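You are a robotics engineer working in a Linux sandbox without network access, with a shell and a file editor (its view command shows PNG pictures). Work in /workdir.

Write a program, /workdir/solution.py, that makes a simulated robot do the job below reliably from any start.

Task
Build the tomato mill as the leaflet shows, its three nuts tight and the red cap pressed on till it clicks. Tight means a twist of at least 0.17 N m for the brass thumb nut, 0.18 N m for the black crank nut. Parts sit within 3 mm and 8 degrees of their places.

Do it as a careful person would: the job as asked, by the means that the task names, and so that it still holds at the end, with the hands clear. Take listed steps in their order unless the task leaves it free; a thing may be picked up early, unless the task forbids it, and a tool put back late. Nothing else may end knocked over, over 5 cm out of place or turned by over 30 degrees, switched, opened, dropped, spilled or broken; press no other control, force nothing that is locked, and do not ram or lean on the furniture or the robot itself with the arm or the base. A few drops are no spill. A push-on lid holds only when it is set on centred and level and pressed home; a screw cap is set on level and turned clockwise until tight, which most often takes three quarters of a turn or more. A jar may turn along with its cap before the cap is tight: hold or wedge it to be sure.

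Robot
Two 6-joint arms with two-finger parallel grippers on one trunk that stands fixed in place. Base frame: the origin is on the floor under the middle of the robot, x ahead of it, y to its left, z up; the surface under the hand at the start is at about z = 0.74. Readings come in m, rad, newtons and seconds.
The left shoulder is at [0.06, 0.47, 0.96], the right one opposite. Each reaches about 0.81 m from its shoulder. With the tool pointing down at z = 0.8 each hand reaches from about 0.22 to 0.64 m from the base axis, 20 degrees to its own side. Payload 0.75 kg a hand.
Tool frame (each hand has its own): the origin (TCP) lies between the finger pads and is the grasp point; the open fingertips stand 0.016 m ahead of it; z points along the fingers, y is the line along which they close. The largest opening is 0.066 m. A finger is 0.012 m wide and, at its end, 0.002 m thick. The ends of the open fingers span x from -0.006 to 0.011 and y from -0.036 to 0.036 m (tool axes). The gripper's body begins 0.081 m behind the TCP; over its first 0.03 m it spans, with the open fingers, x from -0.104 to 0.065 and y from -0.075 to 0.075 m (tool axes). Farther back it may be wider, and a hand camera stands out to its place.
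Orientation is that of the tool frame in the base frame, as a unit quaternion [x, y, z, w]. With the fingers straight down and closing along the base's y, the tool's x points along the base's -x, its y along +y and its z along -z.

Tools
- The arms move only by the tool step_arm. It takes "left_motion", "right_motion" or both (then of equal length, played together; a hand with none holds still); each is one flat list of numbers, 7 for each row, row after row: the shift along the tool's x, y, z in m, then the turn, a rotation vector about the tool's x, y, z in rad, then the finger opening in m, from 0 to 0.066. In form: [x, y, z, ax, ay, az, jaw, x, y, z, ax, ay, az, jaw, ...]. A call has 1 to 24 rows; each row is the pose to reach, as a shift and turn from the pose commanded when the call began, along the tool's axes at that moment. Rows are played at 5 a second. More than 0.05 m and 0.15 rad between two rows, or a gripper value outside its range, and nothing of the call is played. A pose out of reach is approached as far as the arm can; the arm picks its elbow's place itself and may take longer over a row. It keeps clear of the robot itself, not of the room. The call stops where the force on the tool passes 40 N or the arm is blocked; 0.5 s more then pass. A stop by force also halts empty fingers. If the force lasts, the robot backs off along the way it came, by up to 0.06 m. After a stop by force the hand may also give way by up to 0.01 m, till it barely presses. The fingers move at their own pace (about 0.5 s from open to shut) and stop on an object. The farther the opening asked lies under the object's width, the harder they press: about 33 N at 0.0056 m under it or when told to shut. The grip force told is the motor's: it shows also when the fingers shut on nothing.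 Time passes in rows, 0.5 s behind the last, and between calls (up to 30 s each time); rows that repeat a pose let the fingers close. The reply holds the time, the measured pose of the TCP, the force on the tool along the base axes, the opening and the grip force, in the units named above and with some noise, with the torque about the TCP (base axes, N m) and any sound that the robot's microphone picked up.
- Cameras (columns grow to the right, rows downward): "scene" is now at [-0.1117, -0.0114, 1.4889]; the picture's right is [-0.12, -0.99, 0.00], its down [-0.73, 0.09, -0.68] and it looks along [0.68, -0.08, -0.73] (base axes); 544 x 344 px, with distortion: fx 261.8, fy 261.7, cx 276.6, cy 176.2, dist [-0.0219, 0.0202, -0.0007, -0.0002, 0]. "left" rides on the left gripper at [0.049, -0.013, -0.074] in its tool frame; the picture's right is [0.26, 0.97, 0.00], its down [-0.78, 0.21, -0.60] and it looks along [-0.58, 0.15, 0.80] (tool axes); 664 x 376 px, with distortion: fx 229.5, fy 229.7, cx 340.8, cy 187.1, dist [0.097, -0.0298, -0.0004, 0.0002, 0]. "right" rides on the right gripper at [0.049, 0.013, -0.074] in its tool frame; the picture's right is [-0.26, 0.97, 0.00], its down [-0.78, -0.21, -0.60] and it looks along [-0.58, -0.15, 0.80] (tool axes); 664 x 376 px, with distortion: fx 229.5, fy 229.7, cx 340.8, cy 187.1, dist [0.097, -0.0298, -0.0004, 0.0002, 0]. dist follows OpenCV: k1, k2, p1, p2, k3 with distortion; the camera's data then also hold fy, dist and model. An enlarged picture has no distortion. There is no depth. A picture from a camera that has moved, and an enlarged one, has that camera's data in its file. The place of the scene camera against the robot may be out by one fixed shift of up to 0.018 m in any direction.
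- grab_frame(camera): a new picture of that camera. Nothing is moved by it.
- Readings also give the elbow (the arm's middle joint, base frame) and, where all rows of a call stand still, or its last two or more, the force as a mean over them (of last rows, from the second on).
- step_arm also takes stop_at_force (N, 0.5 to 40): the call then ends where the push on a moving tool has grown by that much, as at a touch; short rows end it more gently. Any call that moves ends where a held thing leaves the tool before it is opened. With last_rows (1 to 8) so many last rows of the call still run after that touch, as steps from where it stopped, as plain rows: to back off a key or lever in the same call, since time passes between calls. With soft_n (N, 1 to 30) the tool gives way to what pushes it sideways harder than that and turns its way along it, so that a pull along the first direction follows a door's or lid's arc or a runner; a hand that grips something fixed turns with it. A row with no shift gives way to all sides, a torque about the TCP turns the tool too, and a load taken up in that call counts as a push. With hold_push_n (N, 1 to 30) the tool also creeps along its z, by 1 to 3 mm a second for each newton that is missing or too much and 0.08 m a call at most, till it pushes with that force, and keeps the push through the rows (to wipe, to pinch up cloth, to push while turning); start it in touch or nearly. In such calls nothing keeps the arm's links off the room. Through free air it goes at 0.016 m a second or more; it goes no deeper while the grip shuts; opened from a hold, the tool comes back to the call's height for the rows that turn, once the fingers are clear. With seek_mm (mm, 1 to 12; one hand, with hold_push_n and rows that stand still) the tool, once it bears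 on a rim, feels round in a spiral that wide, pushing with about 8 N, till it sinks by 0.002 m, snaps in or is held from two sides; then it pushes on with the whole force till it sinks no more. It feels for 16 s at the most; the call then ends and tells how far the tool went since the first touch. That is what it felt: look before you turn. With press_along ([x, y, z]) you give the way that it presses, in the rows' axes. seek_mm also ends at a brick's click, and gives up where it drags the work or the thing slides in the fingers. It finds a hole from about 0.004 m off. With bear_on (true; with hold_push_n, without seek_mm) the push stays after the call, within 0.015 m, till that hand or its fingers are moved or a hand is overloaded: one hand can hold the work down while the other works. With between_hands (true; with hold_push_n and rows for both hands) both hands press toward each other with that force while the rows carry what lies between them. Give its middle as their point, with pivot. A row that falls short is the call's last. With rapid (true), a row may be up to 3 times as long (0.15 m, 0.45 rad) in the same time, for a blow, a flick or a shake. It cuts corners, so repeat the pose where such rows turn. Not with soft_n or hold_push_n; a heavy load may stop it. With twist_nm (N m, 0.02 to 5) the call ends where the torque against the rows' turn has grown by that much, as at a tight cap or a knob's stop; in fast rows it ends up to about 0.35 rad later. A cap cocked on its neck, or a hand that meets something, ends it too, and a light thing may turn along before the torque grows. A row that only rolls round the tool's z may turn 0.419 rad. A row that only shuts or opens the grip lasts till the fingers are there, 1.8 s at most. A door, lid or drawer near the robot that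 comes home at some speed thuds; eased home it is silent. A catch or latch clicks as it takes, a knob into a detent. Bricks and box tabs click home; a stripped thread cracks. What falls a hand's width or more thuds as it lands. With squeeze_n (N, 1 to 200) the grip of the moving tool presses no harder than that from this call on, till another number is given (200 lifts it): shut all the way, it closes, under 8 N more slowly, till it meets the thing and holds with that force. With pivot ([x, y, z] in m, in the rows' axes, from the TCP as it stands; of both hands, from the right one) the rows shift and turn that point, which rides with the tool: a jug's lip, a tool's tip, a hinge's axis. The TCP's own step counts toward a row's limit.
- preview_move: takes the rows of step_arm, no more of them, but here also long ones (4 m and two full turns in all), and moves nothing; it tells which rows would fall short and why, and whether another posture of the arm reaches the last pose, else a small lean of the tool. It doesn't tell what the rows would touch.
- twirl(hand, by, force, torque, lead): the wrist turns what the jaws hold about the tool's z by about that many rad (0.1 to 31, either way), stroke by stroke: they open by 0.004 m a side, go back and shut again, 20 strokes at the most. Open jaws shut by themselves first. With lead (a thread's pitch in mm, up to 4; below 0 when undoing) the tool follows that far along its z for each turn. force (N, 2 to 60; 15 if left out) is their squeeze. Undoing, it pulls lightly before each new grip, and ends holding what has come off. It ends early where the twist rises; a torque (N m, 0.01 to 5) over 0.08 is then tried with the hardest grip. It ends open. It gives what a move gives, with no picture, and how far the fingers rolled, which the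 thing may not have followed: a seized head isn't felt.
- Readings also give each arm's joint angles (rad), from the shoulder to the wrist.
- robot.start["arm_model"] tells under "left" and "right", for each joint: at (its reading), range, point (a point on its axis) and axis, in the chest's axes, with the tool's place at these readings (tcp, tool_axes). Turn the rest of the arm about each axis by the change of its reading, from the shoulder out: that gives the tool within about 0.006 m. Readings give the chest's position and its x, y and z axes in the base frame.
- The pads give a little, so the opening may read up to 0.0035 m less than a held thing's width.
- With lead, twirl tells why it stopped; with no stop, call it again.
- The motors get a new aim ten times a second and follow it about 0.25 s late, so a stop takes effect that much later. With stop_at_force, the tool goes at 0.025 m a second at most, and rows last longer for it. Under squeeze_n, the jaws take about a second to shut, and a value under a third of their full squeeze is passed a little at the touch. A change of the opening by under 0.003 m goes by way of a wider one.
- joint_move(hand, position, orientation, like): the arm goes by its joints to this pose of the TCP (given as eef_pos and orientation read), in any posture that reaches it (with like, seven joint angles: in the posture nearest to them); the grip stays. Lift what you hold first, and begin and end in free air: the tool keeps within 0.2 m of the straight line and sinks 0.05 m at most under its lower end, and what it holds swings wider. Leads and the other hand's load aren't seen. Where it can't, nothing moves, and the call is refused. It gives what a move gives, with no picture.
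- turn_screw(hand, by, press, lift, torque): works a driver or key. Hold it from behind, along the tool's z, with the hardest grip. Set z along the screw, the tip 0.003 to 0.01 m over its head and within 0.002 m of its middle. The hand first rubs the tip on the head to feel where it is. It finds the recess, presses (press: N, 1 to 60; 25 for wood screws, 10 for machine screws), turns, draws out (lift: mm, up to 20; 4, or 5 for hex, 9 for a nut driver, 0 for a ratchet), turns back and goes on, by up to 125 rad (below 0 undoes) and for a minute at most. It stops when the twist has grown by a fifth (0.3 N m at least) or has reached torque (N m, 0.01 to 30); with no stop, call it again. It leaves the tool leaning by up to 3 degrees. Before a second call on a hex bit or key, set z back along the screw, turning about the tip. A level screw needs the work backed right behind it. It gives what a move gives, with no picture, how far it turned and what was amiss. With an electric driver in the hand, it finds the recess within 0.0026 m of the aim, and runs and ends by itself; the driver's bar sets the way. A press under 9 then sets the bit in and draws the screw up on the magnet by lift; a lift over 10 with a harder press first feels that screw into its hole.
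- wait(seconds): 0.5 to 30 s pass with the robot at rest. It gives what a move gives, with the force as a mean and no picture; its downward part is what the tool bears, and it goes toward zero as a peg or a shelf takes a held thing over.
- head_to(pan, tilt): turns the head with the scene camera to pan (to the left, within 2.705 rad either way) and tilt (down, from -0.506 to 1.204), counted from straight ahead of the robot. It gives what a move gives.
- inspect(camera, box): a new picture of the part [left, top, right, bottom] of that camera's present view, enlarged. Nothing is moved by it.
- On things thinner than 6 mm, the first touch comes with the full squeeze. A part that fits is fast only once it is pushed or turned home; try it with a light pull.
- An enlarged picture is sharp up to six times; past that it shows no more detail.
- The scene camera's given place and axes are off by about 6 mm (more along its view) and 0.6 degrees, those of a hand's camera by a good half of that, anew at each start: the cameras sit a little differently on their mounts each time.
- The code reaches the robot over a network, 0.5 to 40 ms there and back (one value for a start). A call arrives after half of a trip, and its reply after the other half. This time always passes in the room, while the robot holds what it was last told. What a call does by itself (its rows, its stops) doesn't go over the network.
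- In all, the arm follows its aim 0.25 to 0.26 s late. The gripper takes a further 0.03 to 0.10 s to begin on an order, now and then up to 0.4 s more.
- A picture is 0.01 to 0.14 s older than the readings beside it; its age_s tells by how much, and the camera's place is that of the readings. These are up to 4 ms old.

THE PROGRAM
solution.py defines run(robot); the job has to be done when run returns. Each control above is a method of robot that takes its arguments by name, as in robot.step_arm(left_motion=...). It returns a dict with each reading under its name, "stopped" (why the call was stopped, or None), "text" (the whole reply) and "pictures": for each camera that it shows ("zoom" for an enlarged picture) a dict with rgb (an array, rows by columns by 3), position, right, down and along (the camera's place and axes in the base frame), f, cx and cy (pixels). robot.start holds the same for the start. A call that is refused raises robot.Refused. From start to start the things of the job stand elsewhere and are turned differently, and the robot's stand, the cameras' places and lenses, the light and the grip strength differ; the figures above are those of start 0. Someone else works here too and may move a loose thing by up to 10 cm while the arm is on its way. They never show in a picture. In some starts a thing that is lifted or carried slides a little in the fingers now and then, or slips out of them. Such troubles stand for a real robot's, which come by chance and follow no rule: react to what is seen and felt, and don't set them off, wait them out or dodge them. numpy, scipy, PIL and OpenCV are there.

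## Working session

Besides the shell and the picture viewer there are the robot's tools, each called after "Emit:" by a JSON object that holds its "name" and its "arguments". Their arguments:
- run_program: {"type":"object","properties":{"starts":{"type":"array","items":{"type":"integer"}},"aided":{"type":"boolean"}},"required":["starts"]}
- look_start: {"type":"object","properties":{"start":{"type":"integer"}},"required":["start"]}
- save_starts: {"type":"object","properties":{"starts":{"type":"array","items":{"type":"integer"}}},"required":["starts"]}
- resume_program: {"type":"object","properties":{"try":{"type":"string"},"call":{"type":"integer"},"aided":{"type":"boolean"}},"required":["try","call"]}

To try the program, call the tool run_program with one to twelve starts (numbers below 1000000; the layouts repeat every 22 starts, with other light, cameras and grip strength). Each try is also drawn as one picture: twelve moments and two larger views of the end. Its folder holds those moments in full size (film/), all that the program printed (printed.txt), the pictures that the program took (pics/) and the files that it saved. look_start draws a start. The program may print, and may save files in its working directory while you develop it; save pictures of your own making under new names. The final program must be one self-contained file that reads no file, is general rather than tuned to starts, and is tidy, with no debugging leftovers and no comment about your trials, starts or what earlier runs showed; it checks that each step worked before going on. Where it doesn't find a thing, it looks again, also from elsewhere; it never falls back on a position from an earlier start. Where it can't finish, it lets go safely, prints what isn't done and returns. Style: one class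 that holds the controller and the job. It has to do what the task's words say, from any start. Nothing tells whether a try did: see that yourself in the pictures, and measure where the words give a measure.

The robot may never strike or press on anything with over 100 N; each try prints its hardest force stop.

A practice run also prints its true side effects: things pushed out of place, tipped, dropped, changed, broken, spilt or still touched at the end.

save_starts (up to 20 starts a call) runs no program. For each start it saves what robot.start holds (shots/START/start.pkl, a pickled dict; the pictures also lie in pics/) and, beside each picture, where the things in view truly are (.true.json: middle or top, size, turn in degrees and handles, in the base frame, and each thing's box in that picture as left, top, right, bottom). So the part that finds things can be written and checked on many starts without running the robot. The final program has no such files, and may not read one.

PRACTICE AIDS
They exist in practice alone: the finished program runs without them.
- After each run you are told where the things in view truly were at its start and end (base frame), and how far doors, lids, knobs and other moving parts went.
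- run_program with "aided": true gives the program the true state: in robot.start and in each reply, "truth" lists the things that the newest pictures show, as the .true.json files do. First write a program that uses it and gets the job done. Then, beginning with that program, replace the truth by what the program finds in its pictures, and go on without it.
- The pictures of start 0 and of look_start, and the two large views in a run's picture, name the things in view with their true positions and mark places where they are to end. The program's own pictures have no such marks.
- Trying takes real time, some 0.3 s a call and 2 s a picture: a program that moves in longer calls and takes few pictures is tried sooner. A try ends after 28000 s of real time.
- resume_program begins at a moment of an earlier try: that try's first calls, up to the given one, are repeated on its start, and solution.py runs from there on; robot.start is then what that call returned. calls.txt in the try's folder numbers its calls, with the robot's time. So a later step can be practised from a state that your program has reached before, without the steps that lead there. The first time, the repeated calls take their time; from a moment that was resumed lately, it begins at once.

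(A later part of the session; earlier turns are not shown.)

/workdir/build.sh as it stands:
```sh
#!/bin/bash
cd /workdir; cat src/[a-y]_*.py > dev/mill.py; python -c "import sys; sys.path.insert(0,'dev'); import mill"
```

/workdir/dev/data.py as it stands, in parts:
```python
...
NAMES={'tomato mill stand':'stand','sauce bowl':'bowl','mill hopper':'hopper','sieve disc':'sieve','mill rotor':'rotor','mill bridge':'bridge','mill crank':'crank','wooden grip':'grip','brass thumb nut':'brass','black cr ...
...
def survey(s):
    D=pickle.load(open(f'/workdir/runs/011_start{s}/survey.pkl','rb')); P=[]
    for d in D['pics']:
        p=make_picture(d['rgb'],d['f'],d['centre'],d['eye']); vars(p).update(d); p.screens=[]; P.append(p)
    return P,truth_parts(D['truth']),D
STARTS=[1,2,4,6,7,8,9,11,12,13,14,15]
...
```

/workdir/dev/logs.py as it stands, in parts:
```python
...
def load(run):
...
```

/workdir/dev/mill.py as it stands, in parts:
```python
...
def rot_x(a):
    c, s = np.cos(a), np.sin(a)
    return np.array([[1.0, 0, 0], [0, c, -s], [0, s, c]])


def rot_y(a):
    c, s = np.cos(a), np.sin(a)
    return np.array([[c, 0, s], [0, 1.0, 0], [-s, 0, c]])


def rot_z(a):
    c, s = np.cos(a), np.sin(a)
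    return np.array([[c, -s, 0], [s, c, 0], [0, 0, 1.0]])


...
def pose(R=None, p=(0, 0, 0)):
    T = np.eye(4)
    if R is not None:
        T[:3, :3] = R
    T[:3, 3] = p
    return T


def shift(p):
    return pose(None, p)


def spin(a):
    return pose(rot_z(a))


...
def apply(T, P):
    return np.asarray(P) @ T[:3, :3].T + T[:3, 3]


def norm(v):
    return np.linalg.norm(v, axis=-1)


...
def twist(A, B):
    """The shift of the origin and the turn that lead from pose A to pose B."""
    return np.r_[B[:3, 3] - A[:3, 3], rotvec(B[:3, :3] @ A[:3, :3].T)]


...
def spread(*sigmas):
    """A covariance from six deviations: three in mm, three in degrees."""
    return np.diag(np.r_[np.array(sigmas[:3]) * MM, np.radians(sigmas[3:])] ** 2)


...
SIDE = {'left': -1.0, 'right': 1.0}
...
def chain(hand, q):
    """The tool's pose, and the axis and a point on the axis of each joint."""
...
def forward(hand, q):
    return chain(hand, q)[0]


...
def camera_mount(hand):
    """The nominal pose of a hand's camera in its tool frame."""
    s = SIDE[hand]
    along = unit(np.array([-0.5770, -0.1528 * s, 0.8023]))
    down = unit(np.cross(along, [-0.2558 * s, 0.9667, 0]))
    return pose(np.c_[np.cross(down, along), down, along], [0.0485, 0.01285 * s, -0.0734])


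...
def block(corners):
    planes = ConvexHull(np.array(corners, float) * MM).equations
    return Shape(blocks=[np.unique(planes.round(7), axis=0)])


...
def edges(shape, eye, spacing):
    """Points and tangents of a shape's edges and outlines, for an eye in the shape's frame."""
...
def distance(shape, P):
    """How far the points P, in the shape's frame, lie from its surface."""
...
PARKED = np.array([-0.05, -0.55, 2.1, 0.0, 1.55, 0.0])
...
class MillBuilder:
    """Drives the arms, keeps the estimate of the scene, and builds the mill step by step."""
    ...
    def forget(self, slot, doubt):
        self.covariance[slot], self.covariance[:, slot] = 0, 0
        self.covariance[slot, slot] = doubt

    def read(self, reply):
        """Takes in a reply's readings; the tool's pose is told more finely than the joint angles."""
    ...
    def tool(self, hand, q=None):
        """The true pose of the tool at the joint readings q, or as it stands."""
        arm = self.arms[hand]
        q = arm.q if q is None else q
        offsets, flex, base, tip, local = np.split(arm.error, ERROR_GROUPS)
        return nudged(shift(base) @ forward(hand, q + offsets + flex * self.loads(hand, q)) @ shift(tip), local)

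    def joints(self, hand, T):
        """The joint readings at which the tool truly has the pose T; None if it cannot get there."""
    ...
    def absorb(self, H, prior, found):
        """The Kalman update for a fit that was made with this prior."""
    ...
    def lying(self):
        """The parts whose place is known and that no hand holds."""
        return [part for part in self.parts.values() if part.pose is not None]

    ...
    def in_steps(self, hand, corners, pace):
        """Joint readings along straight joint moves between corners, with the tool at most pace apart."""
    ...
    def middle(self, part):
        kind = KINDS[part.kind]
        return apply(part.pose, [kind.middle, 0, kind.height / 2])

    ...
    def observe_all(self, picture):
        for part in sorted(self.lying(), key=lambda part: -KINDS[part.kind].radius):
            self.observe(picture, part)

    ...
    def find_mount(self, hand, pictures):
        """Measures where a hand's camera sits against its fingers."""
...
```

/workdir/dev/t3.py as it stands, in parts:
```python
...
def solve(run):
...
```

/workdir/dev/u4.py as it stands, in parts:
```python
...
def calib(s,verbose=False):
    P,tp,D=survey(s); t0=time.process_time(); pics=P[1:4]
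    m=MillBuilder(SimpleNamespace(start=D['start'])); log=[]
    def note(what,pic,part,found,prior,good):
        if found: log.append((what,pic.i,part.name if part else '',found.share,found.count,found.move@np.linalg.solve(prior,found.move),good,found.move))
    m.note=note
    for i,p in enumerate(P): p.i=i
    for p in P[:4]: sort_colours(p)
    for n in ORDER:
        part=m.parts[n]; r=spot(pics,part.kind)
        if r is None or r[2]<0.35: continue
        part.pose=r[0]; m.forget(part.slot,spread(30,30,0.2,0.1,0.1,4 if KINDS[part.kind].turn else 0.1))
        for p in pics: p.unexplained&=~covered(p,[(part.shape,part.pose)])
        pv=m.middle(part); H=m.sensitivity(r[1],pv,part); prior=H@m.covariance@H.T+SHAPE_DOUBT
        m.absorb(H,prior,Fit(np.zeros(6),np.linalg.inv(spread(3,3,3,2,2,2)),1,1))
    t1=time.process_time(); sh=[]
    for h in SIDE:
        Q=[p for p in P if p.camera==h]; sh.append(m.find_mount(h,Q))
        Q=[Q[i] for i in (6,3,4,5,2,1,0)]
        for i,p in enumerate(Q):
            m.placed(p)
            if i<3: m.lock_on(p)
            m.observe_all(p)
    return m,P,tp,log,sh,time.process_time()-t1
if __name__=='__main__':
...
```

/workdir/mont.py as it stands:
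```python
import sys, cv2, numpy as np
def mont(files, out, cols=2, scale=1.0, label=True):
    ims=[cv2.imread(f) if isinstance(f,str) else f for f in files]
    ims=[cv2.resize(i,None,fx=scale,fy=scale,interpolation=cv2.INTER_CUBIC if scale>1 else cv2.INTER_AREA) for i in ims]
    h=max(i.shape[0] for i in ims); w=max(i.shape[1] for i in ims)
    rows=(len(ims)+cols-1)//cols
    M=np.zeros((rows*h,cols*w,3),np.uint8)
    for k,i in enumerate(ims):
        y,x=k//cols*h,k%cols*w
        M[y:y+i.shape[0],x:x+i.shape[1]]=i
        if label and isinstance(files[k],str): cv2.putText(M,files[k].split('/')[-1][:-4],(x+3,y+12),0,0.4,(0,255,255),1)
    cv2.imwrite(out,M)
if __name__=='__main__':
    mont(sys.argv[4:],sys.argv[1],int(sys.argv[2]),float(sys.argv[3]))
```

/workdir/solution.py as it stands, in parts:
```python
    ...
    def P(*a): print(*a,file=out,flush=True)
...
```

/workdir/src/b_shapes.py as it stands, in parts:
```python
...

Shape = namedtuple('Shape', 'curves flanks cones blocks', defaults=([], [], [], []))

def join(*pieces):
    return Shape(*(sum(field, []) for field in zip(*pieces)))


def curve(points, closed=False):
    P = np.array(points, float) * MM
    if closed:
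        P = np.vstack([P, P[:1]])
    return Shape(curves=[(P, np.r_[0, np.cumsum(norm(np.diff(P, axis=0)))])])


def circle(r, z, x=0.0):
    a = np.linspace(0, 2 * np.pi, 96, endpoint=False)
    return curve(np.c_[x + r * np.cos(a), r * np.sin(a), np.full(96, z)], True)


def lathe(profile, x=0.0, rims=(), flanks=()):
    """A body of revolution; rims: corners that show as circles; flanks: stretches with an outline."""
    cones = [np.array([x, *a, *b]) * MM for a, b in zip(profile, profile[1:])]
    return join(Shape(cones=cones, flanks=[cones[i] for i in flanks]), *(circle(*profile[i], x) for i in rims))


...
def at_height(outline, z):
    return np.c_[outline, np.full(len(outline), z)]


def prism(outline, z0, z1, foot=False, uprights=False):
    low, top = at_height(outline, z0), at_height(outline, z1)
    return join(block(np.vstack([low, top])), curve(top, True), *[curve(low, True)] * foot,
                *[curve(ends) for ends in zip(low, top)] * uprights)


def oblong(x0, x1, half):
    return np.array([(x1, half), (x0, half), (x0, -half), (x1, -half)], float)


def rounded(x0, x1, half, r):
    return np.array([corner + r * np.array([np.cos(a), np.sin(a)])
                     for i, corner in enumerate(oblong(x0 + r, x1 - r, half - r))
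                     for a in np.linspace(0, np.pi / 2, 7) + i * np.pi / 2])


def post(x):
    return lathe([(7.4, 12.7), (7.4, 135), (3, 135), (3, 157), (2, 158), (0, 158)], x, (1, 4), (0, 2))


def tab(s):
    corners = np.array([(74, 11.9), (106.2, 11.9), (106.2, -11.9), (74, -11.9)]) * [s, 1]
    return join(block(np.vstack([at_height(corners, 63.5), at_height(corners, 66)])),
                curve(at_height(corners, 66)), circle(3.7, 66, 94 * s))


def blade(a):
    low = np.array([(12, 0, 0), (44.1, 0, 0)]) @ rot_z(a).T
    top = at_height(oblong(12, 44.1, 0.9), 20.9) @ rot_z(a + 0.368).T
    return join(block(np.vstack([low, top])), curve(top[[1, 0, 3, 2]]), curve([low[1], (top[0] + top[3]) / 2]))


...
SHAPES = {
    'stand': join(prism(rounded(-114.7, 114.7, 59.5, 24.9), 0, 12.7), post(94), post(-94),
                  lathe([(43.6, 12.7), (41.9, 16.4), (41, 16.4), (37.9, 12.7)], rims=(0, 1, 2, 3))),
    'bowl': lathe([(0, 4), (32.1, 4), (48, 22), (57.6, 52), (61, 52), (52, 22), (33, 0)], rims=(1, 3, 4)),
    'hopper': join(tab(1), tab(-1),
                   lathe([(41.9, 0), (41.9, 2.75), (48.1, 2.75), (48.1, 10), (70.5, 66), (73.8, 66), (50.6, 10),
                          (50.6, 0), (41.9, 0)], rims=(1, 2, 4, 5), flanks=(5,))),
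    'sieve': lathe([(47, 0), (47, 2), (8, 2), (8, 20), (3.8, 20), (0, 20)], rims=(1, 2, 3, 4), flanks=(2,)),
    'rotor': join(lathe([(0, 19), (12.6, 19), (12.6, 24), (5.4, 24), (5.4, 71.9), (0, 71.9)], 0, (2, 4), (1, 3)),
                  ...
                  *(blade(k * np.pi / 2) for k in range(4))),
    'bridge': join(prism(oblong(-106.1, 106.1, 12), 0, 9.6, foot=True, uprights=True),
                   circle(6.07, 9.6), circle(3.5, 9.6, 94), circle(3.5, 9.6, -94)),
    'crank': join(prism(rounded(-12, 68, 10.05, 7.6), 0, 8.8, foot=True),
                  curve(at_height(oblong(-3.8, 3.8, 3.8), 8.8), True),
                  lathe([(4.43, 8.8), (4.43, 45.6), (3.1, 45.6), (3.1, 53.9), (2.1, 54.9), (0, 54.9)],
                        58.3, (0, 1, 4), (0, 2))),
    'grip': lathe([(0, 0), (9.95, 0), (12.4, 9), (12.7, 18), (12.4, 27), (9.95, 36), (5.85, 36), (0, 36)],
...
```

```bash
cd /workdir; python - <<'EOF'
import re
p='src/b_shapes.py'; s=open(p).read()
def R(a,b):
    global s
    assert a in s,a
    s=s.replace(a,b)
R("lathe([(7.4, 12.7), (7.4, 135), (3, 135)","lathe([(7.4, 13), (7.4, 135.2), (3, 135.2)")
R("[(74, 11.9), (106.2, 11.9), (106.2, -11.9), (74, -11.9)]","[(74, 11.9), (105.7, 11.9), (105.7, -11.9), (74, -11.9)]")
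R("at_height(corners, 63.5), at_height(corners, 66)]","at_height(corners, 63.3), at_height(corners, 65.8)]")
R("curve(at_height(corners, 66)), circle(3.7, 66, 94 * s))","curve(at_height(corners, 65.8)), circle(3.65, 65.8, STUD * s))")
R("join(prism(rounded(-114.7, 114.7, 59.5, 24.9), 0, 12.7), post(94), post(-94),","join(prism(rounded(-114.3, 114.3, 59.3, 24.9), 0, 13), post(STUD), post(-STUD),")
R("[(43.6, 12.7), (41.9, 16.4), (41, 16.4), (37.9, 12.7)], rims=(0, 1, 2, 3)","[(43.3, 13), (41.2, 17.5), (37.6, 13)], rims=(0, 1, 2)")
R("[(0, 4), (32.1, 4), (48, 22), (57.6, 52), (61, 52), (52, 22), (33, 0)]","[(0, 3.7), (32, 3.7), (48, 22), (57.4, 51.4), (61, 51.8), (52, 22), (33, 0)]")
R("""[(41.9, 0), (41.9, 2.75), (48.1, 2.75), (48.1, 10), (70.5, 66), (73.8, 66), (50.6, 10),
                          (50.6, 0), (41.9, 0)]""","""[(41.6, 0), (41.6, 2.9), (48.1, 2.9), (48.1, 10), (70.1, 65.8), (73.7, 65.8), (50.6, 10),
                          (50.6, 0), (41.6, 0)]""")
R("[(47, 0), (47, 2), (8, 2), (8, 20), (3.8, 20), (0, 20)]","[(46.9, 0), (46.9, 2.3), (8, 2.3), (8, 20), (3.6, 20), (0, 20)]")
R("oblong(12, 44.1, 0.9), 20.9)","oblong(12, 44.3, 0.9), 20.3)")
R("prism(oblong(-106.1, 106.1, 12), 0, 9.6, foot=True, uprights=True)","prism(oblong(-105.7, 105.7, 11.9), 0, 9.2, foot=True, uprights=True)")
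R("circle(6.07, 9.6), circle(3.5, 9.6, 94), circle(3.5, 9.6, -94)","circle(5.9, 9.5), circle(3.4, 9.5, STUD), circle(3.4, 9.5, -STUD)")
R("rounded(-12, 68, 10.05, 7.6)","rounded(-11.5, 67.8, 10, 7.6)")
R("58.3, (0, 1, 4), (0, 2))","PIN, (0, 1, 4), (0, 2))")
R("Shape = namedtuple(","STUD, PIN = 93.7, 58.1\nShape = namedtuple(")
open(p,'w').write(s)
EOF
./build.sh; cd dev; python u4.py
```

```text
1 mount [0.99 0.99] lock [0.82 0.83 0.86 0.79 0.84 0.86] off [ 9.28 -0.15] 0.0° res [0.9 1.5 1.7 1.7 2.2 1.2 1.2 0.2 1.3 3.6 2.  4. ] good 112/115 chi 1.8 5s
2 mount [0.99 0.99] lock [0.78 0.9  0.89 0.81 0.84 0.87] off [7.53 0.05] 0.2° res [0.4 0.9 0.7 0.9 1.5 0.5 0.3 0.9 0.8 1.  2.7 0.8] good 122/125 chi 1.4 5s
4 mount [0.99 0.98] lock [0.89 0.85 0.91 0.79 0.85 0.87] off [-0.81 -5.8 ] 0.3° res [0.8 0.2 0.3 0.4 0.1 0.6 0.7 0.6 0.7 0.9 0.6] good 115/115 chi 1.1 5s
6 mount [0.99 0.99] lock [0.56 0.76 0.76 0.81 0.86 0.86] off [10.71 -3.88] 0.3° res [0.6 0.6 1.2 2.7 1.8 1.1 0.5 1.9 2.4 3.5 1.3 1. ] good 120/122 chi 2.4 5s
7 mount [1.   0.99] lock [0.86 0.9  0.88 0.79 0.86 0.9 ] off [5.28 1.88] -0.4° res [0.2 1.  1.4 0.9 1.2 1.2 0.3 1.5 1.  3.7 0.9 1.3] good 113/113 chi 1.8 5s
8 mount [1.   0.99] lock [0.8  0.89 0.87 0.92 0.93 0.92] off [12.05  0.23] 0.2° res [1.  0.6 0.6 1.4 1.2 0.5 1.4 0.5 1.2 0.9 1.  0.4] good 116/116 chi 2.1 5s
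9 mount [1.   0.97] lock [0.81 0.85 0.9  0.82 0.81 0.83] off [ 2.17 -0.42] 0.7° res [ 4.1  1.1  7.6  3.7  6.4  3.9  3.8  5.1 47.3 10.1  5.4 11.3] good 102/114 chi 1.5 5s
11 mount [0.99 1.  ] lock [0.74 0.69 0.68 0.81 0.84 0.82] off [15.38 -2.05] 0.5° res [0.5 0.8 0.9 4.2 1.1 0.5 0.8 2.6 1.5 1.9 1.1 2.4] good 112/119 chi 2.6 5s
12 mount [1. 1.] lock [0.93 0.93 0.91 0.86 0.93 0.88] off [5.57 2.22] 0.0° res [0.4 0.2 0.4 0.7 0.5 0.3 0.4 1.2 0.9 0.4 1.5 0.4] good 116/116 chi 0.7 5s
13 mount [1.   0.99] lock [0.89 0.89 0.89 0.92 0.91 0.89] off [ 6.   -1.19] 0.3° res [0.1 0.2 0.3 0.5 0.5 0.3 0.2 0.2 0.8 0.1 0.2 0.6] good 117/117 chi 0.5 5s
14 mount [0.99 1.  ] lock [0.87 0.84 0.86 0.81 0.82 0.81] off [13.04  1.51] -0.0° res [0.3 0.4 0.5 0.5 0.3 0.4 1.  1.6 1.3 0.2 1.4 0.6] good 120/122 chi 1.2 6s
15 mount [0.99 1.  ] lock [0.83 0.75 0.96 0.84 0.89 0.9 ] off [ 5.55 -1.15] 0.2° res [ 0.8  1.1  1.2  0.6  1.3  1.5  1.2  0.6  1.5 10.2  0.8  1.2] good 113/113 chi 1.2 5s
```

```bash
cd /workdir/dev; python - <<'EOF'
s=open('u4.py').read()
s=s.replace("    return m,P,tp,log,sh,time","""    log.clear()
    for h in SIDE: m.forget(m.arms[h].slot,ARM_DOUBT)
    m.forget(m.head.slot,HEAD_DOUBT)
    for part in m.lying(): m.forget(part.slot,spread(5,5,0.2,0.1,0.1,2 if KINDS[part.kind].turn else 0.1))
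    for p in P[4:]+P[1:4]: m.observe_all(p)
    print('   ',[np.r_[np.degrees(a.error[:12]),a.error[12:18]*1000].round(1) for a in m.arms.values()])
    return m,P,tp,log,sh,time""")
open('u7.py','w').write(s)
EOF
python u7.py
```

```text
    [array([ 0.1,  0.4, -0.8, -1.2,  0.3,  0.7,  0. , -0.1,  0. , -0. , -0. ,  0. ,  0.9,  0.2, -1.7, -1.7,  0.7,  1.9]), array([-1.1,  0.1, -0.2,  2.4,  0.2,  0.7,  0. , -0.1, -0.1, -0.1,  0.2,  0. ,  1.9,  0. , -2.2, -1.3, -0.6,  1.8])]
1 mount [0.99 0.99] lock [] off [ 8.44 -0.05] -0.0° res [0.4 0.7 1.1 1.2 1.5 0.6 0.5 0.6 1.3 0.9 1.5 2.8] good 121/135 chi 1.4 8s
    [array([ 0.3,  0.4, -0.1, -1.1, -1.2, -0.5,  0. , -0.1,  0. , -0.1, -0.3,  0. ,  1.6, -0.3,  0.5, -1.1,  0.8,  0.5]), array([ 0.4,  0.4,  0. , -2.8,  0.5,  0.6,  0. , -0. , -0.1, -0.2,  0.2,  0. ,  1.4,  3.8, -0.9, -0.8, -0.4,  0.7])]
2 mount [0.99 0.99] lock [] off [ 6.75 -0.17] 0.1° res [0.5 0.4 0.9 0.5 0.9 0.7 0.2 0.7 0.7 0.2 0.7 0.6] good 126/143 chi 1.1 9s
    [array([ 0.3, -0.1, -0. ,  0.1, -0.5, -0.9,  0. , -0. , -0. , -0.1, -0. ,  0. , -0.8, -2.7, -1. , -0.8,  0.2,  0.2]), array([ 0.2,  0.2,  0.1, -2.9,  2.1,  1.5,  0. , -0. , -0.2,  0.1,  0.1,  0. , -0.9,  1.8, -0.9, -0.7, -0.5, -0.3])]
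4 mount [0.99 0.98] lock [] off [-0.48 -5.62] 0.3° res [0.7 0.5 0.5 0.3 0.  0.4 0.3 0.5 0.8 0.6 0.5] good 118/135 chi 1.0 7s
    [array([-0.5,  0.3, -0.2,  1.9, -2.3, -4.1,  0. , -0. , -0. , -0.4, -0.6,  0. , -0.5,  0.1,  1.4, -1.3,  0.5, -0.4]), array([-0.8, -0.1, -0.2,  0.8, -0.7, -1.6,  0. , -0. ,  0. , -0.4,  0. ,  0. ,  1.9, -0.5, -1.6, -0.6, -0.5, -0.1])]
6 mount [0.99 0.99] lock [] off [ 9.9  -3.32] 0.2° res [0.5 0.1 0.1 0.4 0.7 0.5 0.7 0.  0.1 1.  0.3 1.3] good 129/141 chi 1.2 6s
    [array([ 0.4,  0.4, -0.2, -2.6,  0.3, -0.9,  0. , -0. , -0. , -0.6, -0.3,  0. , -0.7, -1.7, -0.9, -1.2,  0.9,  0.1]), array([-0.9,  0.1, -0.5,  2.5,  1.4, -2.1,  0. , -0. ,  0. , -0.4, -0.2,  0. ,  4.4,  1.1, -0.9, -0.4, -0.5, -0.5])]
7 mount [1.   0.99] lock [] off [4.26 2.11] -0.2° res [0.2 0.8 0.9 0.4 0.6 0.8 0.7 1.2 1.  2.  0.4 0.4] good 116/134 chi 1.0 6s
    [array([-0.1, -0. , -0.7, -0.6, -1.3,  0.8,  0. , -0. ,  0.1, -0. , -0.1,  0. ,  0.8, -0.9, -1.1, -0.9,  1. ,  1.4]), array([-0.6, -0.1, -0.3,  1.5, -2. ,  3.4,  0. ,  0. , -0.1, -0.7, -0.6,  0. , -1.7, -0.1, -3.1, -1.1,  0.3, -1. ])]
8 mount [1.   0.99] lock [] off [11.56  0.18] 0.1° res [0.7 0.8 0.4 1.3 1.  0.6 0.9 0.4 0.7 0.5 0.5 0.5] good 120/132 chi 1.1 6s
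    [array([-0.7,  0.4,  0. ,  0.4,  0.7, -1.1,  0. , -0. , -0.1, -0.4, -0.4,  0. ,  2.6, -0.9,  0.1, -0.8,  1.5,  0.8]), array([ 0.2, -0.1,  0. , -0.4, -1.4,  0.7,  0. , -0. , -0. , -0.2, -0. ,  0. , -0.7,  1.2, -0.3, -1.2,  0.6,  0.1])]
9 mount [1.   0.97] lock [] off [ 1.69 -0.56] 0.7° res [ 4.   1.1  7.5  3.6  6.7  4.   4.   3.7 47.7 10.2  4.9 11.4] good 109/134 chi 1.0 6s
    [array([-0.4,  0.4, -0.4,  1.2, -2.8, -4. ,  0. , -0.1, -0. ,  0. , -0.4,  0. ,  0.6,  0.3, -0.3, -1.2,  1.1,  0.2]), array([-1.4, -0.2,  0.1,  2.7, -2.4,  2.5,  0. , -0. , -0.1, -0.5, -0.3,  0. , -1.3, -0.8, -2.1, -1.3, -0.8,  0.1])]
11 mount [0.99 1.  ] lock [] off [14.36 -1.82] 0.2° res [0.2 0.2 0.4 0.2 0.6 0.4 0.4 0.7 0.5 0.7 0.3 0.7] good 121/140 chi 1.2 6s
    [array([ 0.5,  0.2, -1. , -1.8, -0.5,  0.8,  0. ,  0. ,  0.1, -0.3, -0.1,  0. , -1.2, -0.4, -0.8, -0.5,  0.1, -0.4]), array([ 0.4,  0.1, -0.4, -1.7, -0.5, -0.4,  0. , -0. ,  0. , -0.1, -0.2,  0. ,  0.6,  3.3, -0.6, -0.8, -0.2,  0.6])]
12 mount [1. 1.] lock [] off [5.42 2.07] 0.0° res [0.4 0.3 0.5 0.7 0.4 0.4 0.4 1.1 1.  0.5 1.4 0.5] good 119/138 chi 0.6 7s
    [array([ 0.1, -0.3,  0.5, -0.2, -3.2,  1.9,  0. ,  0. , -0. , -0.1,  0.1,  0. , -2.7, -1.1,  0.5, -1.2,  0.6,  0.2]), array([ 0.3,  0.2, -0.2, -2.4, -0.4,  3.3,  0. ,  0. ,  0. , -0.2,  0. ,  0. ,  1.3,  3.4,  1.1, -0.6, -0.3,  0.3])]
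13 mount [1.   0.99] lock [] off [ 6.2  -1.24] 0.3° res [0.1 0.3 0.3 0.2 0.6 0.2 0.2 0.4 1.  0.2 0.1 0.7] good 119/137 chi 0.5 7s
    [array([ 0.2,  0.1, -0.3, -1.1, -2.2,  0.3,  0. , -0. , -0.1, -0.2, -0.2,  0. , -1.2,  0. , -2.5, -1.6,  0.9,  1.3]), array([-1.4,  0.6, -0.8,  2.6,  0.9, -0.5,  0. , -0.1, -0.1, -0.5,  0.3,  0. ,  5.4,  0.6, -1.2, -0.4, -0.6,  0.4])]
14 mount [0.99 1.  ] lock [] off [12.23  1.22] 0.2° res [0.5 0.3 0.3 0.2 0.2 0.3 0.8 0.9 1.5 0.5 1.1 0.4] good 130/144 chi 0.7 8s
    [array([-0.8,  0.3, -0.4,  1.3, -0.1, -0.5,  0. , -0. ,  0. , -0. ,  0.1,  0. ,  0.9, -0.7,  0.9, -1.3,  0.8,  1.3]), array([-0.6,  0.2, -0.3,  1.4, -1.7, -2.3,  0. , -0. , -0. , -0.1, -0.2,  0. , -2.4, -0.7, -1.5, -1.1, -0.4,  0.7])]
15 mount [0.99 1.  ] lock [] off [ 5.41 -0.95] 0.2° res [ 1.5  0.8  3.3  0.9  2.3  1.5  1.3  1.5  3.1 14.5  2.1  2. ] good 120/134 chi 1.1 7s
```

```bash
cd /workdir/dev; python - <<'EOF'
s=open('u4.py').read()
s=s.replace("    return m,P,tp,log,sh,time","""    for it in range(2):
        log.clear()
        for h in SIDE: 
            D=ARM_DOUBT.copy(); D[:18,:18]*=9; m.forget(m.arms[h].slot,D)
        m.forget(m.head.slot,HEAD_DOUBT*9)
        for part in m.lying(): m.forget(part.slot,spread(15,15,0.2,0.1,0.1,2 if KINDS[part.kind].turn else 0.1))
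        for p in P[4:]+P[1:4]: m.observe_all(p)
        for o,D in [(m.head,HEAD_DOUBT)]+[(a,ARM_DOUBT[:18,:18]) for a in m.arms.values()]:
            n=len(D); H=np.eye(len(m.covariance))[o.slot][:n]; D=D+1e-12*np.eye(n); S=H@m.covariance@H.T+1e-12*np.eye(n)
            m.absorb(H,S,Fit(S@np.linalg.solve(S+D,-o.error[:n]),np.linalg.inv(D),1,1))
    print('   ',[np.r_[np.degrees(a.error[:6]),a.error[12:18]*1000].round(1) for a in m.arms.values()],np.r_[m.head.error[:3]*1000,np.degrees(m.head.error[3:])].round(1))
    return m,P,tp,log,sh,time""")
open('u7.py','w').write(s)
EOF
python u7.py
```

```text
    [array([ 0.5,  0.3, -0.6, -1.1,  0.2,  0.6,  1. ,  1.8, -1.5, -1.4,  1. ,  1. ]), array([-1.2, -0.4,  0.2,  2.5,  0.1,  1. , -2. ,  1.2, -1.7, -1.2,  0.4,  1.1])] [ 11.1 -56.3 -16.9   1.6   1.3   3.2]
1 mount [0.99 0.99] lock [] off [ 7.55 -3.45] 2.0° res [ 4.5 11.8  1.9 15.9 12.8  5.6 55.6  7.   2.4  8.6  9.4  5.7] good 113/135 chi 1.7 10s
    [array([ 0.4,  0.4, -0.1, -1.1, -1. , -0.3, -0.6, -1.4, -0.4, -0.6,  0.8, -0.3]), array([ 0.4,  0.4, -0.2, -2.7,  0.5,  0.5,  1. ,  1.4, -0.3, -0.6, -0.6,  0.3])] [ 0.1 -0.9  0.7 -1.4  2.2 -3. ]
2 mount [0.99 0.99] lock [] off [ 0.9  -4.84] -0.4° res [ 4.3  5.7  4.5  7.3  5.7  5.1  3.9 50.7 10.   2.   5.9  4.2] good 115/143 chi 1.2 10s
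    [array([ 0.3,  0.1, -0.1,  0.1, -0.5, -0.9, -0.3, -1.5, -0.4, -0.6,  0.3, -0.1]), array([ 0.2,  0.3, -0.2, -2.9,  2.2,  1.5,  0.5,  2. , -0.3, -0.8, -0.2,  0.1])] [ -7.3 -15.2 -58.9   2.8  -3.9  -0.8]
4 mount [0.99 0.98] lock [] off [ 0.2  -4.34] 0.3° res [0.6 0.6 0.6 0.2 0.1 0.3 0.3 0.6 0.8 0.6 0.5] good 118/134 chi 0.9 9s
    [array([-0.4,  0.3, -0.2,  1.9, -2.2, -3.9, -3.1, -0.4,  0.6, -1.1,  0.2, -0.9]), array([-0.7, -0.1, -0. ,  0.8, -0.7, -1.6,  0.4, -2.1, -1.4, -0.7, -0.5,  0.2])] [ 78.1  62.7 -13.1  -4.2   4.5  -2.5]
6 mount [0.99 0.99] lock [] off [ 6.82 -3.81] 0.1° res [0.3 0.4 0.1 0.6 0.9 0.2 0.4 0.1 0.4 0.4 0.5 1.3] good 125/140 chi 1.1 8s
    [array([ 0.8,  0.2,  0. , -2.5,  0.2, -0.8, -0.2, -0.2, -0.5, -1.1,  0.7,  0.2]), array([-1.1, -0.2, -0.1,  2.6,  1.3, -1.9,  0.1,  1.2, -0.9, -0.7,  0.1, -0.4])] [ 15.1 -21.7 -23.    3.6   1.4   0.3]
7 mount [1.   0.99] lock [] off [-0.66  0.81] 0.2° res [0.3 0.7 0.8 0.2 0.4 0.6 0.8 1.  1.1 1.4 0.3 0.4] good 116/134 chi 0.7 9s
    [array([-0.3, -0.3, -0.4, -0.5, -1.4,  0.8, -0.3, -0.3, -1.4, -0.9,  0.9,  1.2]), array([-0.5,  0.5, -0.6,  1.7, -2.2,  3.2, -0.6,  0.4, -1. , -1.3, -0.2, -0.3])] [ 28.3  12.1 -56.4   0.4  -1.7   0.2]
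8 mount [1.   0.99] lock [] off [10.2   2.48] -0.1° res [0.4 0.6 0.1 0.4 0.9 0.5 0.8 0.4 0.5 0.2 0.3 0.4] good 119/133 chi 1.3 10s
    [array([-0.8,  0.2,  0.2,  0.5,  0.7, -1. ,  0.3, -0.1,  0. , -0.8,  1.1,  0.6]), array([ 0.5, -0.2, -0. , -0.4, -1.4,  0.8, -0.2,  1.1,  0.3, -1. ,  0.7,  0. ])] [ -1.4  -3.6 -28.2   0.1   0.3   1.6]
9 mount [1.   0.97] lock [] off [ 0.69 -7.58] 0.7° res [11.3  9.7 11.7 12.6 14.7  9.2  9.1 12.4 44.3 82.9 13.9 16.5] good 100/127 chi 0.7 10s
    [array([-0.6,  0.2, -0.2,  1.2, -2.8, -3.9, -2. ,  0.6, -0.3, -1. ,  0.7, -0.2]), array([-1.1,  0. , -0.1,  2.8, -2.4,  2.5,  0.5, -1.5, -1. , -1.2, -0.8,  0.4])] [ 38.6  22.6 -10.5  -1.7   0.2  -2.3]
11 mount [0.99 1.  ] lock [] off [14.27 -4.65] -0.1° res [ 4.5  4.4  4.7  4.7  4.6  4.8 44.9  4.3  4.7  4.5  1.5  4.3] good 107/125 chi 1.5 10s
    [array([ 0.7,  0.2, -0.8, -1.8, -0.5,  0.8, -0.2, -1.2, -0.4, -0.6,  0.1, -0. ]), array([ 0.3, -0.1, -0.2, -1.7, -0.6, -0.3, -0.1,  2. , -0.3, -0.7, -0. ,  0.4])] [ 10.3 -16.1  -9.   -1.4  -0.8  -0.3]
12 mount [1. 1.] lock [] off [ 4.63 -0.01] 0.2° res [0.5 0.3 0.5 0.5 0.3 0.3 0.3 1.  1.  0.5 1.3 0.4] good 119/138 chi 0.6 10s
    [array([ 0.4, -0.2,  0.3, -0.2, -3.1,  2. , -1.2, -1.2,  0.4, -1.2,  0.3,  0.2]), array([ 0.2,  0.1, -0.1, -2.4, -0.4,  3.3,  0.5,  1.9,  0.8, -0.5,  0. ,  0.2])] [ 17.2 -12.5  -4.8  -0.4  -0.5  -1.6]
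13 mount [1.   0.99] lock [] off [ 6.13 -3.26] 0.4° res [0.1 0.2 0.4 0.5 0.5 0.1 0.3 0.2 0.8 0.1 0.1 0.8] good 118/137 chi 0.5 10s
    [array([ 0.6,  0. , -0.3, -1. , -2.3,  0.4, -0.9, -0.1, -1.4, -1.5,  0.6,  1.4]), array([-1.6,  0.2, -0.6,  2.7,  0.9, -0.4,  1.6, -0.2, -1. , -0.3, -0.2,  0.3])] [-10.8  12.8  -0.8   0.3   1.1  -1.7]
14 mount [0.99 1.  ] lock [] off [ 8.59 -2.11] 0.5° res [0.4 0.5 0.4 0.2 0.2 0.3 0.8 0.7 1.6 0.5 0.9 0.3] good 128/145 chi 0.6 12s
    [array([-0.8,  0.7, -0.5,  1.2, -0. , -0.3, -0.6,  0.5,  1.1, -1. ,  0.3,  0.1]), array([-0.3,  0.1, -0.3,  1.4, -1.7, -2.3, -0.9, -1.8, -1.3, -0.9, -0.3,  0.5])] [ 22.4  28.1 -39.9  -2.4  -0.8  -0.7]
15 mount [0.99 1.  ] lock [] off [ 4.94 -0.16] 0.0° res [ 1.2  0.9  3.   0.9  2.1  1.4  1.4  1.1  2.9 13.8  2.   2.3] good 118/132 chi 1.6 12s
```

```bash
cd /workdir/dev; cat > u8.py <<'EOF'
from data import *
E={h:[] for h in SIDE}
for s in STARTS:
    P,tp,D=survey(s); m=MillBuilder(SimpleNamespace(start=D['start']))
    for h in SIDE:
        m.find_mount(h,[p for p in P if p.camera==h]); t=twist(camera_mount(h),m.arms[h].mount); E[h].append(np.r_[t[:3]*1000,np.degrees(t[3:])])
for h in SIDE: print(h,np.mean(E[h],0),np.std(E[h],0))
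print(D['start']['arm_model']['right'])
for h in SIDE: print(forward(h,PARKED)[:3,3])
import glob
for s in range(20):
    T=json.load(open(glob.glob(f'/workdir/shots/{s}/pics/*scene*.true.json')[0]))['things']
    print(s,' '.join('%s(%d,%d%s)'%(NAMES.get(t['name'],t['name'])[:3],t['centre'][0]*100,t['centre'][1]*100,',%d'%t['yaw'] if t['name'] in('tomato mill stand','mill bridge','mill hopper') else '') for t in T))
EOF
python u8.py
```

```text
left [ 1.36 -1.25 -1.4  -0.24  0.09 -0.14] [3.22 1.87 3.54 0.12 0.12 0.18]
right [ 0.18  0.22 -0.6   0.08 -0.1   0.14] [2.28 2.42 3.94 0.15 0.16 0.2 ]
{'at': [0.2412, 0.07575, 0.0, 1.54636, -0.00157, 1.54008, 0.23859], 'range': [[-3.05433, 3.05433], [-1.81514, 1.22173], [0.0, 0.0], [0.03491, 3.10669], [-3.05433, 3.05433], [-1.8326, 2.19911], [-3.05433, 3.05433]], 'point': [[0.06, -0.47, -0.048], [0.06, -0.47, 0.0], [0.06, -0.47, 0.0], [0.1397, -0.4504, 0.2946], [0.3336, -0.4027, 0.2844], [0.4306, -0.3788, 0.2792], [0.4286, -0.3795, 0.1745]], 'axis': [[0.0, 0.0, 1.0], [-0.2389, 0.971, 0.0], [0.0, 0.0, 0.0], [-0.2389, 0.971, 0.0], [0.9698, 0.2386, -0.0513], [-0.239, 0.971, -0.0016], [-0.0196, -0.0064, -0.9998]], 'slides': [False, False, False, False, False, False, False], 'tcp': [0.4268, -0.3801, 0.0795], 'tool_axes': [[-0.9998, -0.0019, 0.0188], [-0.002, 1.0, -0.0064], [-0.0188, -0.0064, -0.9998]]}
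[0.26 0.48 1.05]
[ 0.26 -0.48  1.05]
0 sta(45,-9,-96) bow(39,13) hop(36,-38,-83) sie(41,33) rot(61,5) bri(33,-8,-96) cra(62,-11) gri(26,-13) bra(28,17) bra(61,-24) bla(61,-39) cap(53,-34)
1 sta(46,-14,-75) bow(40,12) hop(35,-40,8) sie(47,29) rot(55,11) bri(30,-14,-85) cra(56,-34) gri(64,1) bra(65,22) bra(62,-13) bla(63,-51) cap(62,-46)
2 sta(45,-6,93) bow(35,14) hop(39,-42,-92) sie(43,39) rot(48,13) bri(28,-11,-94) cra(59,-13) gri(65,22) bra(34,1) bra(58,-5) bla(61,-36) cap(60,0) tom(76,-11)
3 sta(44,0,-95) bow(33,28) hop(35,-34,-99) sie(59,33) rot(59,20) bri(30,-4,-101) cra(58,-21) gri(58,7) bra(42,46) bra(39,-16) bla(55,0) cap(52,-30)
4 sta(46,-5,-82) bow(51,17) hop(37,-34,-88) sie(58,36) rot(33,37) bri(30,3,-93) cra(58,-20) gri(34,-11) bra(30,23) bra(63,-33) bla(55,-35) tom(73,4)
5 sta(46,3,89) bow(38,27) hop(34,-21,85) sie(47,49) rot(56,30) bri(31,1,-63) cra(49,-33) gri(57,-17) bra(36,44) bra(68,-26) bla(51,-16) cap(59,-6)
6 sta(53,-20,-10) bow(38,2) hop(30,-44,120) sie(56,26) rot(55,5) bri(25,-9,-99) cra(60,-46) gri(35,-13) bra(34,18) bra(34,-25) bla(52,-59) cap(54,-3)
7 sta(47,-12,0) bow(31,20) hop(31,-46,-78) sie(46,25) rot(45,4) bri(25,-9,-104) cra(48,-26) gri(55,7) bra(57,12) bra(38,-24) bla(57,-56) cap(44,-50) tom(75,-7)
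8 sta(53,3,131) bow(30,41) hop(35,-19,-4) sie(47,47) rot(40,27) bri(28,11,-76) cra(35,-33) gri(51,33) bra(62,37) bra(32,-3) bla(42,-37) cap(45,19)
9 sta(45,6,96) bow(34,31) hop(40,-24,66) sie(49,31) rot(62,0) bri(35,2,-90) cra(69,-18) gri(59,27) bra(27,51) bra(30,-2) bla(60,-33) cap(61,-42)
10 sta(43,-9,-11) bow(29,18) hop(29,-38,59) sie(41,38) rot(63,26) bri(27,-1,-87) cra(55,-31) gri(23,-18) bra(56,3) bra(57,-47) bla(56,-21) cap(50,-30)
11 sta(42,-20,179) bow(41,6) hop(29,-40,56) sie(36,26) rot(56,1) bri(27,-14,-90) cra(60,-9) gri(46,-29) bra(26,7) bra(39,-9) bla(41,-58)
12 sta(41,-5,-84) bow(28,14) hop(38,-50,-14) sie(36,30) rot(48,24) bri(23,-5,-97) cra(47,-26) gri(57,-21) bra(27,30) bra(53,-9) bla(30,-14) cap(49,-32)
13 sta(52,26,-150) bow(31,24) hop(39,-24,-60) sie(48,47) rot(55,5) bri(28,2,-76) cra(63,-10) gri(33,35) bra(28,43) bra(39,-43) bla(57,-28) cap(61,-19)
14 sta(45,5,-90) bow(33,31) hop(43,-28,142) sie(45,48) rot(50,25) bri(33,-3,-80) cra(63,-7) gri(58,6) bra(61,27) bra(64,-28) bla(60,-14) cap(42,-12)
15 sta(46,-16,-106) bow(29,11) hop(40,-46,2) sie(47,12) rot(62,-12) bri(33,-9,100) cra(61,-36) gri(63,-23) bra(48,21) bra(31,-27) bla(39,-60) cap(57,6)
16 sta(39,2,-89) bow(28,29) hop(30,-27,-86) sie(49,41) rot(48,26) bri(24,10,-101) cra(47,-39) gri(50,-11) bra(34,38) bra(58,10) bla(55,-4) cap(43,-20) tom(72,2)
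17 sta(46,-5,-88) bow(43,16) hop(40,-51,-89) sie(59,27) rot(35,36) bri(35,-12,94) cra(59,-14) gri(57,6) bra(49,31) bra(56,15) bla(57,-35) cap(59,-4)
18 sta(39,5,-90) bow(28,27) hop(32,-29,112) sie(30,47) rot(46,29) bri(26,3,-100) cra(57,-31) gri(49,4) bra(54,25) bra(49,-33) bla(53,-3) cap(51,-14) tom(71,-6)
19 sta(44,-9,-88) bow(34,16) hop(39,-46,100) sie(56,35) rot(58,21) bri(29,-14,-96) cra(60,5) gri(34,1) bra(60,-3) bra(57,-23) bla(55,-45) cap(49,-27)
```

```bash
cd /workdir; cat > src/d_grasps.py <<'EOF'
# ---------------------------------------------------------------- grasps

# pose: the tool in the part's frame; final: good enough to mount the part with, not just to move it.
Grasp = namedtuple('Grasp', 'pose width opening final cost')
TILTS = (0.0, 0.15, 0.3, 0.45, 0.6, 0.8, 1.0, -0.2)


def pinch(point, azimuth, tilt, lean=0.0, depth=6.0, floor=1.5):
    """The tool's pose with its pads on a point (mm) at depth behind the tips, and the tips above floor."""
    R = rot_z(azimuth) @ rot_x(lean) @ rot_y(np.pi - tilt)
    p = np.array(point, float) - R @ [np.clip(8 * abs(tilt), 0, 3), 0, 16 - depth]
    lowest = min((p + R @ [x, 0, 16])[2] for x in (-1, 8.6))
    return pose(R, (p + max(0.0, floor - lowest) * Z) * MM)


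def grasps(kind):
    """The ways to take a part that stands upright."""
    found = []

    def add(point, width, azimuths=(0.0,), steepest=0.8, room=18, cost=0.0, **how):
        for azimuth, tilt in product(azimuths, TILTS):
            found.append(Grasp(pinch(rot_z(azimuth) @ point if 'lean' in how else point, azimuth, tilt, **how),
                               width * MM, (width + room) * MM, abs(tilt) <= steepest, cost + 1.5 * tilt ** 2))

    if kind == 'bowl':
        for s in (1, -1):
            add((0, 56.5 * s, 43), 4, room=26, lean=-0.29 * s, depth=8)
    elif kind == 'hopper':
        for s, azimuth in product((1, -1), (-0.6, -0.3, 0.0, 0.3, 0.6)):
            add((0, 68.2 * s, 56), 3, [azimuth], room=26, cost=azimuth ** 2, lean=-0.38 * s, depth=9)
    elif kind == 'sieve':
        add((0, 0, 13), 16, depth=7, floor=5)
    elif kind == 'rotor':
        add((0, 0, 60), 10.8, np.arange(6) * np.pi / 12, depth=9)
    elif kind == 'bridge':
        for x in (-40, 0, 25, 60):
            add((x, 0, 5), 24, cost=((x - 25) / 60) ** 2, depth=4)
    elif kind == 'crank':
        add((24, 0, 5), 20, [np.pi], depth=4)
        add((28, 0, 5), 20, [0.0], cost=0.5, depth=4)
        add((PIN, 0, 32), 8.9, np.arange(12) * np.pi / 6, steepest=-1, cost=0.5, depth=8)
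    elif kind == 'grip':
        add((0, 0, 21), 25, depth=8)
    elif kind == 'cap':
        add((0, 0, 8), 17.3, steepest=0.45, floor=2.5)
    else:
        add((0, 0, 8.8), 24.9 if kind == 'brass' else 27.5, steepest=0, floor=2.5)
    return found


def finger_balls():
    """Balls (x, y, z, radius in mm) that fill one finger, counted from its pad."""
    balls = []
    for t, count in ((0.025, 3), (0.12, 3), (0.24, 3), (0.38, 3), (0.56, 3), (0.8, 3), (1.1, 2), (1.4, 2)):
        r = 0.8 + 10.1 * t
        balls += [(x, 1.0 + 15.9 * t, 16 - 60 * t, r) for x in np.linspace(r - 1 - 21.5 * t, 8.6 + 12.2 * t - r, count)]
    return np.array(balls)


FINGER_BALLS = finger_balls() * MM
BODY_BALLS = np.array([(x, y, -100, 22) for x in (-17, 2) for y in (-57, -29, 0, 29, 57)]
                      + [(x, 0, z, 26) for x in (-42, -62, -82) for z in (-102, -130)]
                      + [(46, y, z, 23) for y in (-16, 16) for z in (-90, -112)]
                      + [(0, 0, z, 42) for z in (-135, -165, -200)]) * MM
DECK = block([(x, y, z) for x in (-300, 170) for y in (-700, 700) for z in (0, 840)])


def part_balls(shape):
    points = edges(shape, np.array([9.0, 0, 0]), 0.014)[0]
    return np.c_[points, np.full(len(points), 2 * MM)]


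def posture_cost(q):
    """Grows as an arm stretches, folds, or nears a joint's limit or the wrist's singularity."""
    if q is None:
        return np.inf
    margins = np.r_[q - JOINT_LOW, JOINT_HIGH - q] / [0.2, 0.2, 0.3, 0.5, 0.45, 0.6, 0.2, 0.2, 0.3, 0.5, 0.15, 0.6]
    return 2.0 * np.sum(np.clip(1 - margins, 0, 1) ** 2) + 0.15 * q[3] ** 2 + 0.03 * q[5] ** 2


def symmetries(kind, step=np.pi / 12):
    return np.arange(0, 2 * np.pi - 1e-6, KINDS[kind].turn or step)


EOF
cat > src/i_plan.py <<'EOF'
    # ------------------------------------------------------------ planning

    def balls(self, hand, q, opening, load=None):
        """Balls (x, y, z, radius) that cover an arm from the elbow on, and a load given in the tool's frame."""
        finger = FINGER_BALLS + [0, opening / 2, 0, 0]
        balls = np.vstack([finger, finger * [1, -1, 1, 1], BODY_BALLS] + [load] * (load is not None))
        elbow, wrist = chain(hand, q)[2][2:4]
        return np.vstack([np.c_[apply(self.tool(hand, q), balls[:, :3]), balls[:, 3]],
                          np.c_[np.linspace(wrist, elbow, 7), np.full(7, 0.045)]])

    def clearance(self, hand, path, opening, load=None, without=None):
        """For each posture of a path, the gap between the arm and the room, the parts and the other arm."""
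        balls = np.array([self.balls(hand, q, opening, load) for q in path])
        P, r = balls[..., :3].reshape(-1, 3), balls[..., 3].ravel()
        gap = np.min([distance(shape, P) for shape in self.furniture] + [P[:, 2] - TABLE + 4 * MM], axis=0) - r
        for part in self.lying():
            near = norm(P - self.middle(part)) - r < girth(part.kind) + 0.04
            if part is not without and near.any():
                gap[near] = np.minimum(gap[near], distance(part.shape, apply(inv(part.pose), P[near])) - r[near])
        other = self.balls(OTHER[hand], self.arms[OTHER[hand]].q, self.arms[OTHER[hand]].opening)
        near = norm(P - other[-12, :3]) < 0.3
        if near.any():
            gap[near] = np.minimum(gap[near], (norm(P[near, None] - other[:, :3]) - other[:, 3]).min(axis=1) - r[near])
        return gap.reshape(len(path), -1).min(axis=1)

    def route(self, hand, goal):
        """The corners of a clear way through joint space from where the arm is to the goal."""
        arm = self.arms[hand]
        load = None
        if arm.held:
            load = part_balls(arm.held.part.shape)
            load[:, :3] = apply(arm.held.pose, load[:, :3])

        def raised(q, k):
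            return q + k * (RAISED - q) * [0, 1, 1, 1, 1, 0]

        random = np.random.default_rng(0)
        options = [[]] + [[raised(arm.q, a), raised(goal, b)] for a, b in product((0.3, 0.6, 1.0), repeat=2)]
        options += [[raised(q, random.uniform(0, 1)) + random.normal(0, [0.15, 0.15, 0.15, 0.2, 0.3, 0.6])
                     for q in (arm.q, goal)] for _ in range(40)]
        best = np.inf, None
        for count, vias in enumerate(options):
            if best[0] < 0.2 + 0.03 * count:
                break
            corners = [arm.q] + [np.clip(q, JOINT_LOW, JOINT_HIGH) for q in vias] + [goal]
            path = [arm.q] + self.in_steps(hand, corners, 0.018)
            gaps = self.clearance(hand, path, arm.opening, load)
            steps = np.arange(len(path))
            wanted = np.minimum(0.03, np.minimum(gaps[0] + 0.003 * steps, gaps[-1] + 0.003 * steps[::-1]))
            cost = 0.003 * len(path) + np.sum((np.maximum(wanted - gaps, 0) / 0.012) ** 2)
            if cost < best[0] and np.all(gaps > np.minimum(wanted, 0.012) - 0.006):
                best = cost, corners
        if best[1] is None:
            raise Trouble('the %s arm finds no clear way' % hand)
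        return best[1]

    def reach(self, hand, grasp, places, line, part, check):
        """The cheapest of a part's equivalent poses to work at with a grasp: its cost and the pose.

        line: the heights above the pose that the hand has to pass through while it holds the part."""
        options = []
        for T in places:
            path = [self.joints(hand, T @ grasp.pose)]
            if path[0] is not None:
                path += [self.joints(hand, shift(height * Z) @ T @ grasp.pose) for height in line]
                path.append(self.joints(hand, T @ grasp.pose @ shift(-STAND_OFF * Z)))
                options.append((max(posture_cost(q) for q in path), T, path))
        best = np.inf, None
        for cost, T, path in sorted(options, key=lambda option: option[0]):
            if cost >= best[0]:
                break
            if check:
                gap = min(self.clearance(hand, path, grasp.opening, without=part).min(), 0.004 + distance_of(
                    (part.shape, T), self.balls(hand, path[0], grasp.opening)))
                cost += np.inf if gap < 0.003 else 3 * max(0.0, 1 - gap / 0.015) ** 2
            if cost < best[0]:
                best = cost, T
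        return best

    def transfer(self, part, source, target, line, final, hands=tuple(SIDE), check=True):
        """The best way for one hand to carry a part from one pose to another, or None."""
        options = []
        for hand, grasp in product(hands, grasps(part.kind)):
            if grasp.final or not final:
                ends = [([T @ spin(a) for a in turns], heights) for T, turns, heights in (
                    (source, symmetries(part.kind), LIFT),
                    (target, symmetries(part.kind) if final else np.arange(24) * np.pi / 12, line))]
                cost = grasp.cost
                for places, heights in ends:
                    if cost < np.inf:
                        cost += self.reach(hand, grasp, places, heights, part, False)[0]
                options.append((cost, hand, grasp, ends))
        best = None
        for cost, hand, grasp, ends in sorted(options, key=lambda option: option[0]):
            if cost >= (best.cost if best else np.inf):
                break
            (first, start), (second, end) = (self.reach(hand, grasp, *one, part, check) for one in ends)
            if grasp.cost + first + second < (best.cost if best else np.inf):
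                best = Transfer(grasp.cost + first + second, hand, grasp._replace(pose=inv(source) @ start @ grasp.pose),
                                inv(target) @ end @ inv(start) @ source)
        return best


EOF
```

```text
(no output)
```

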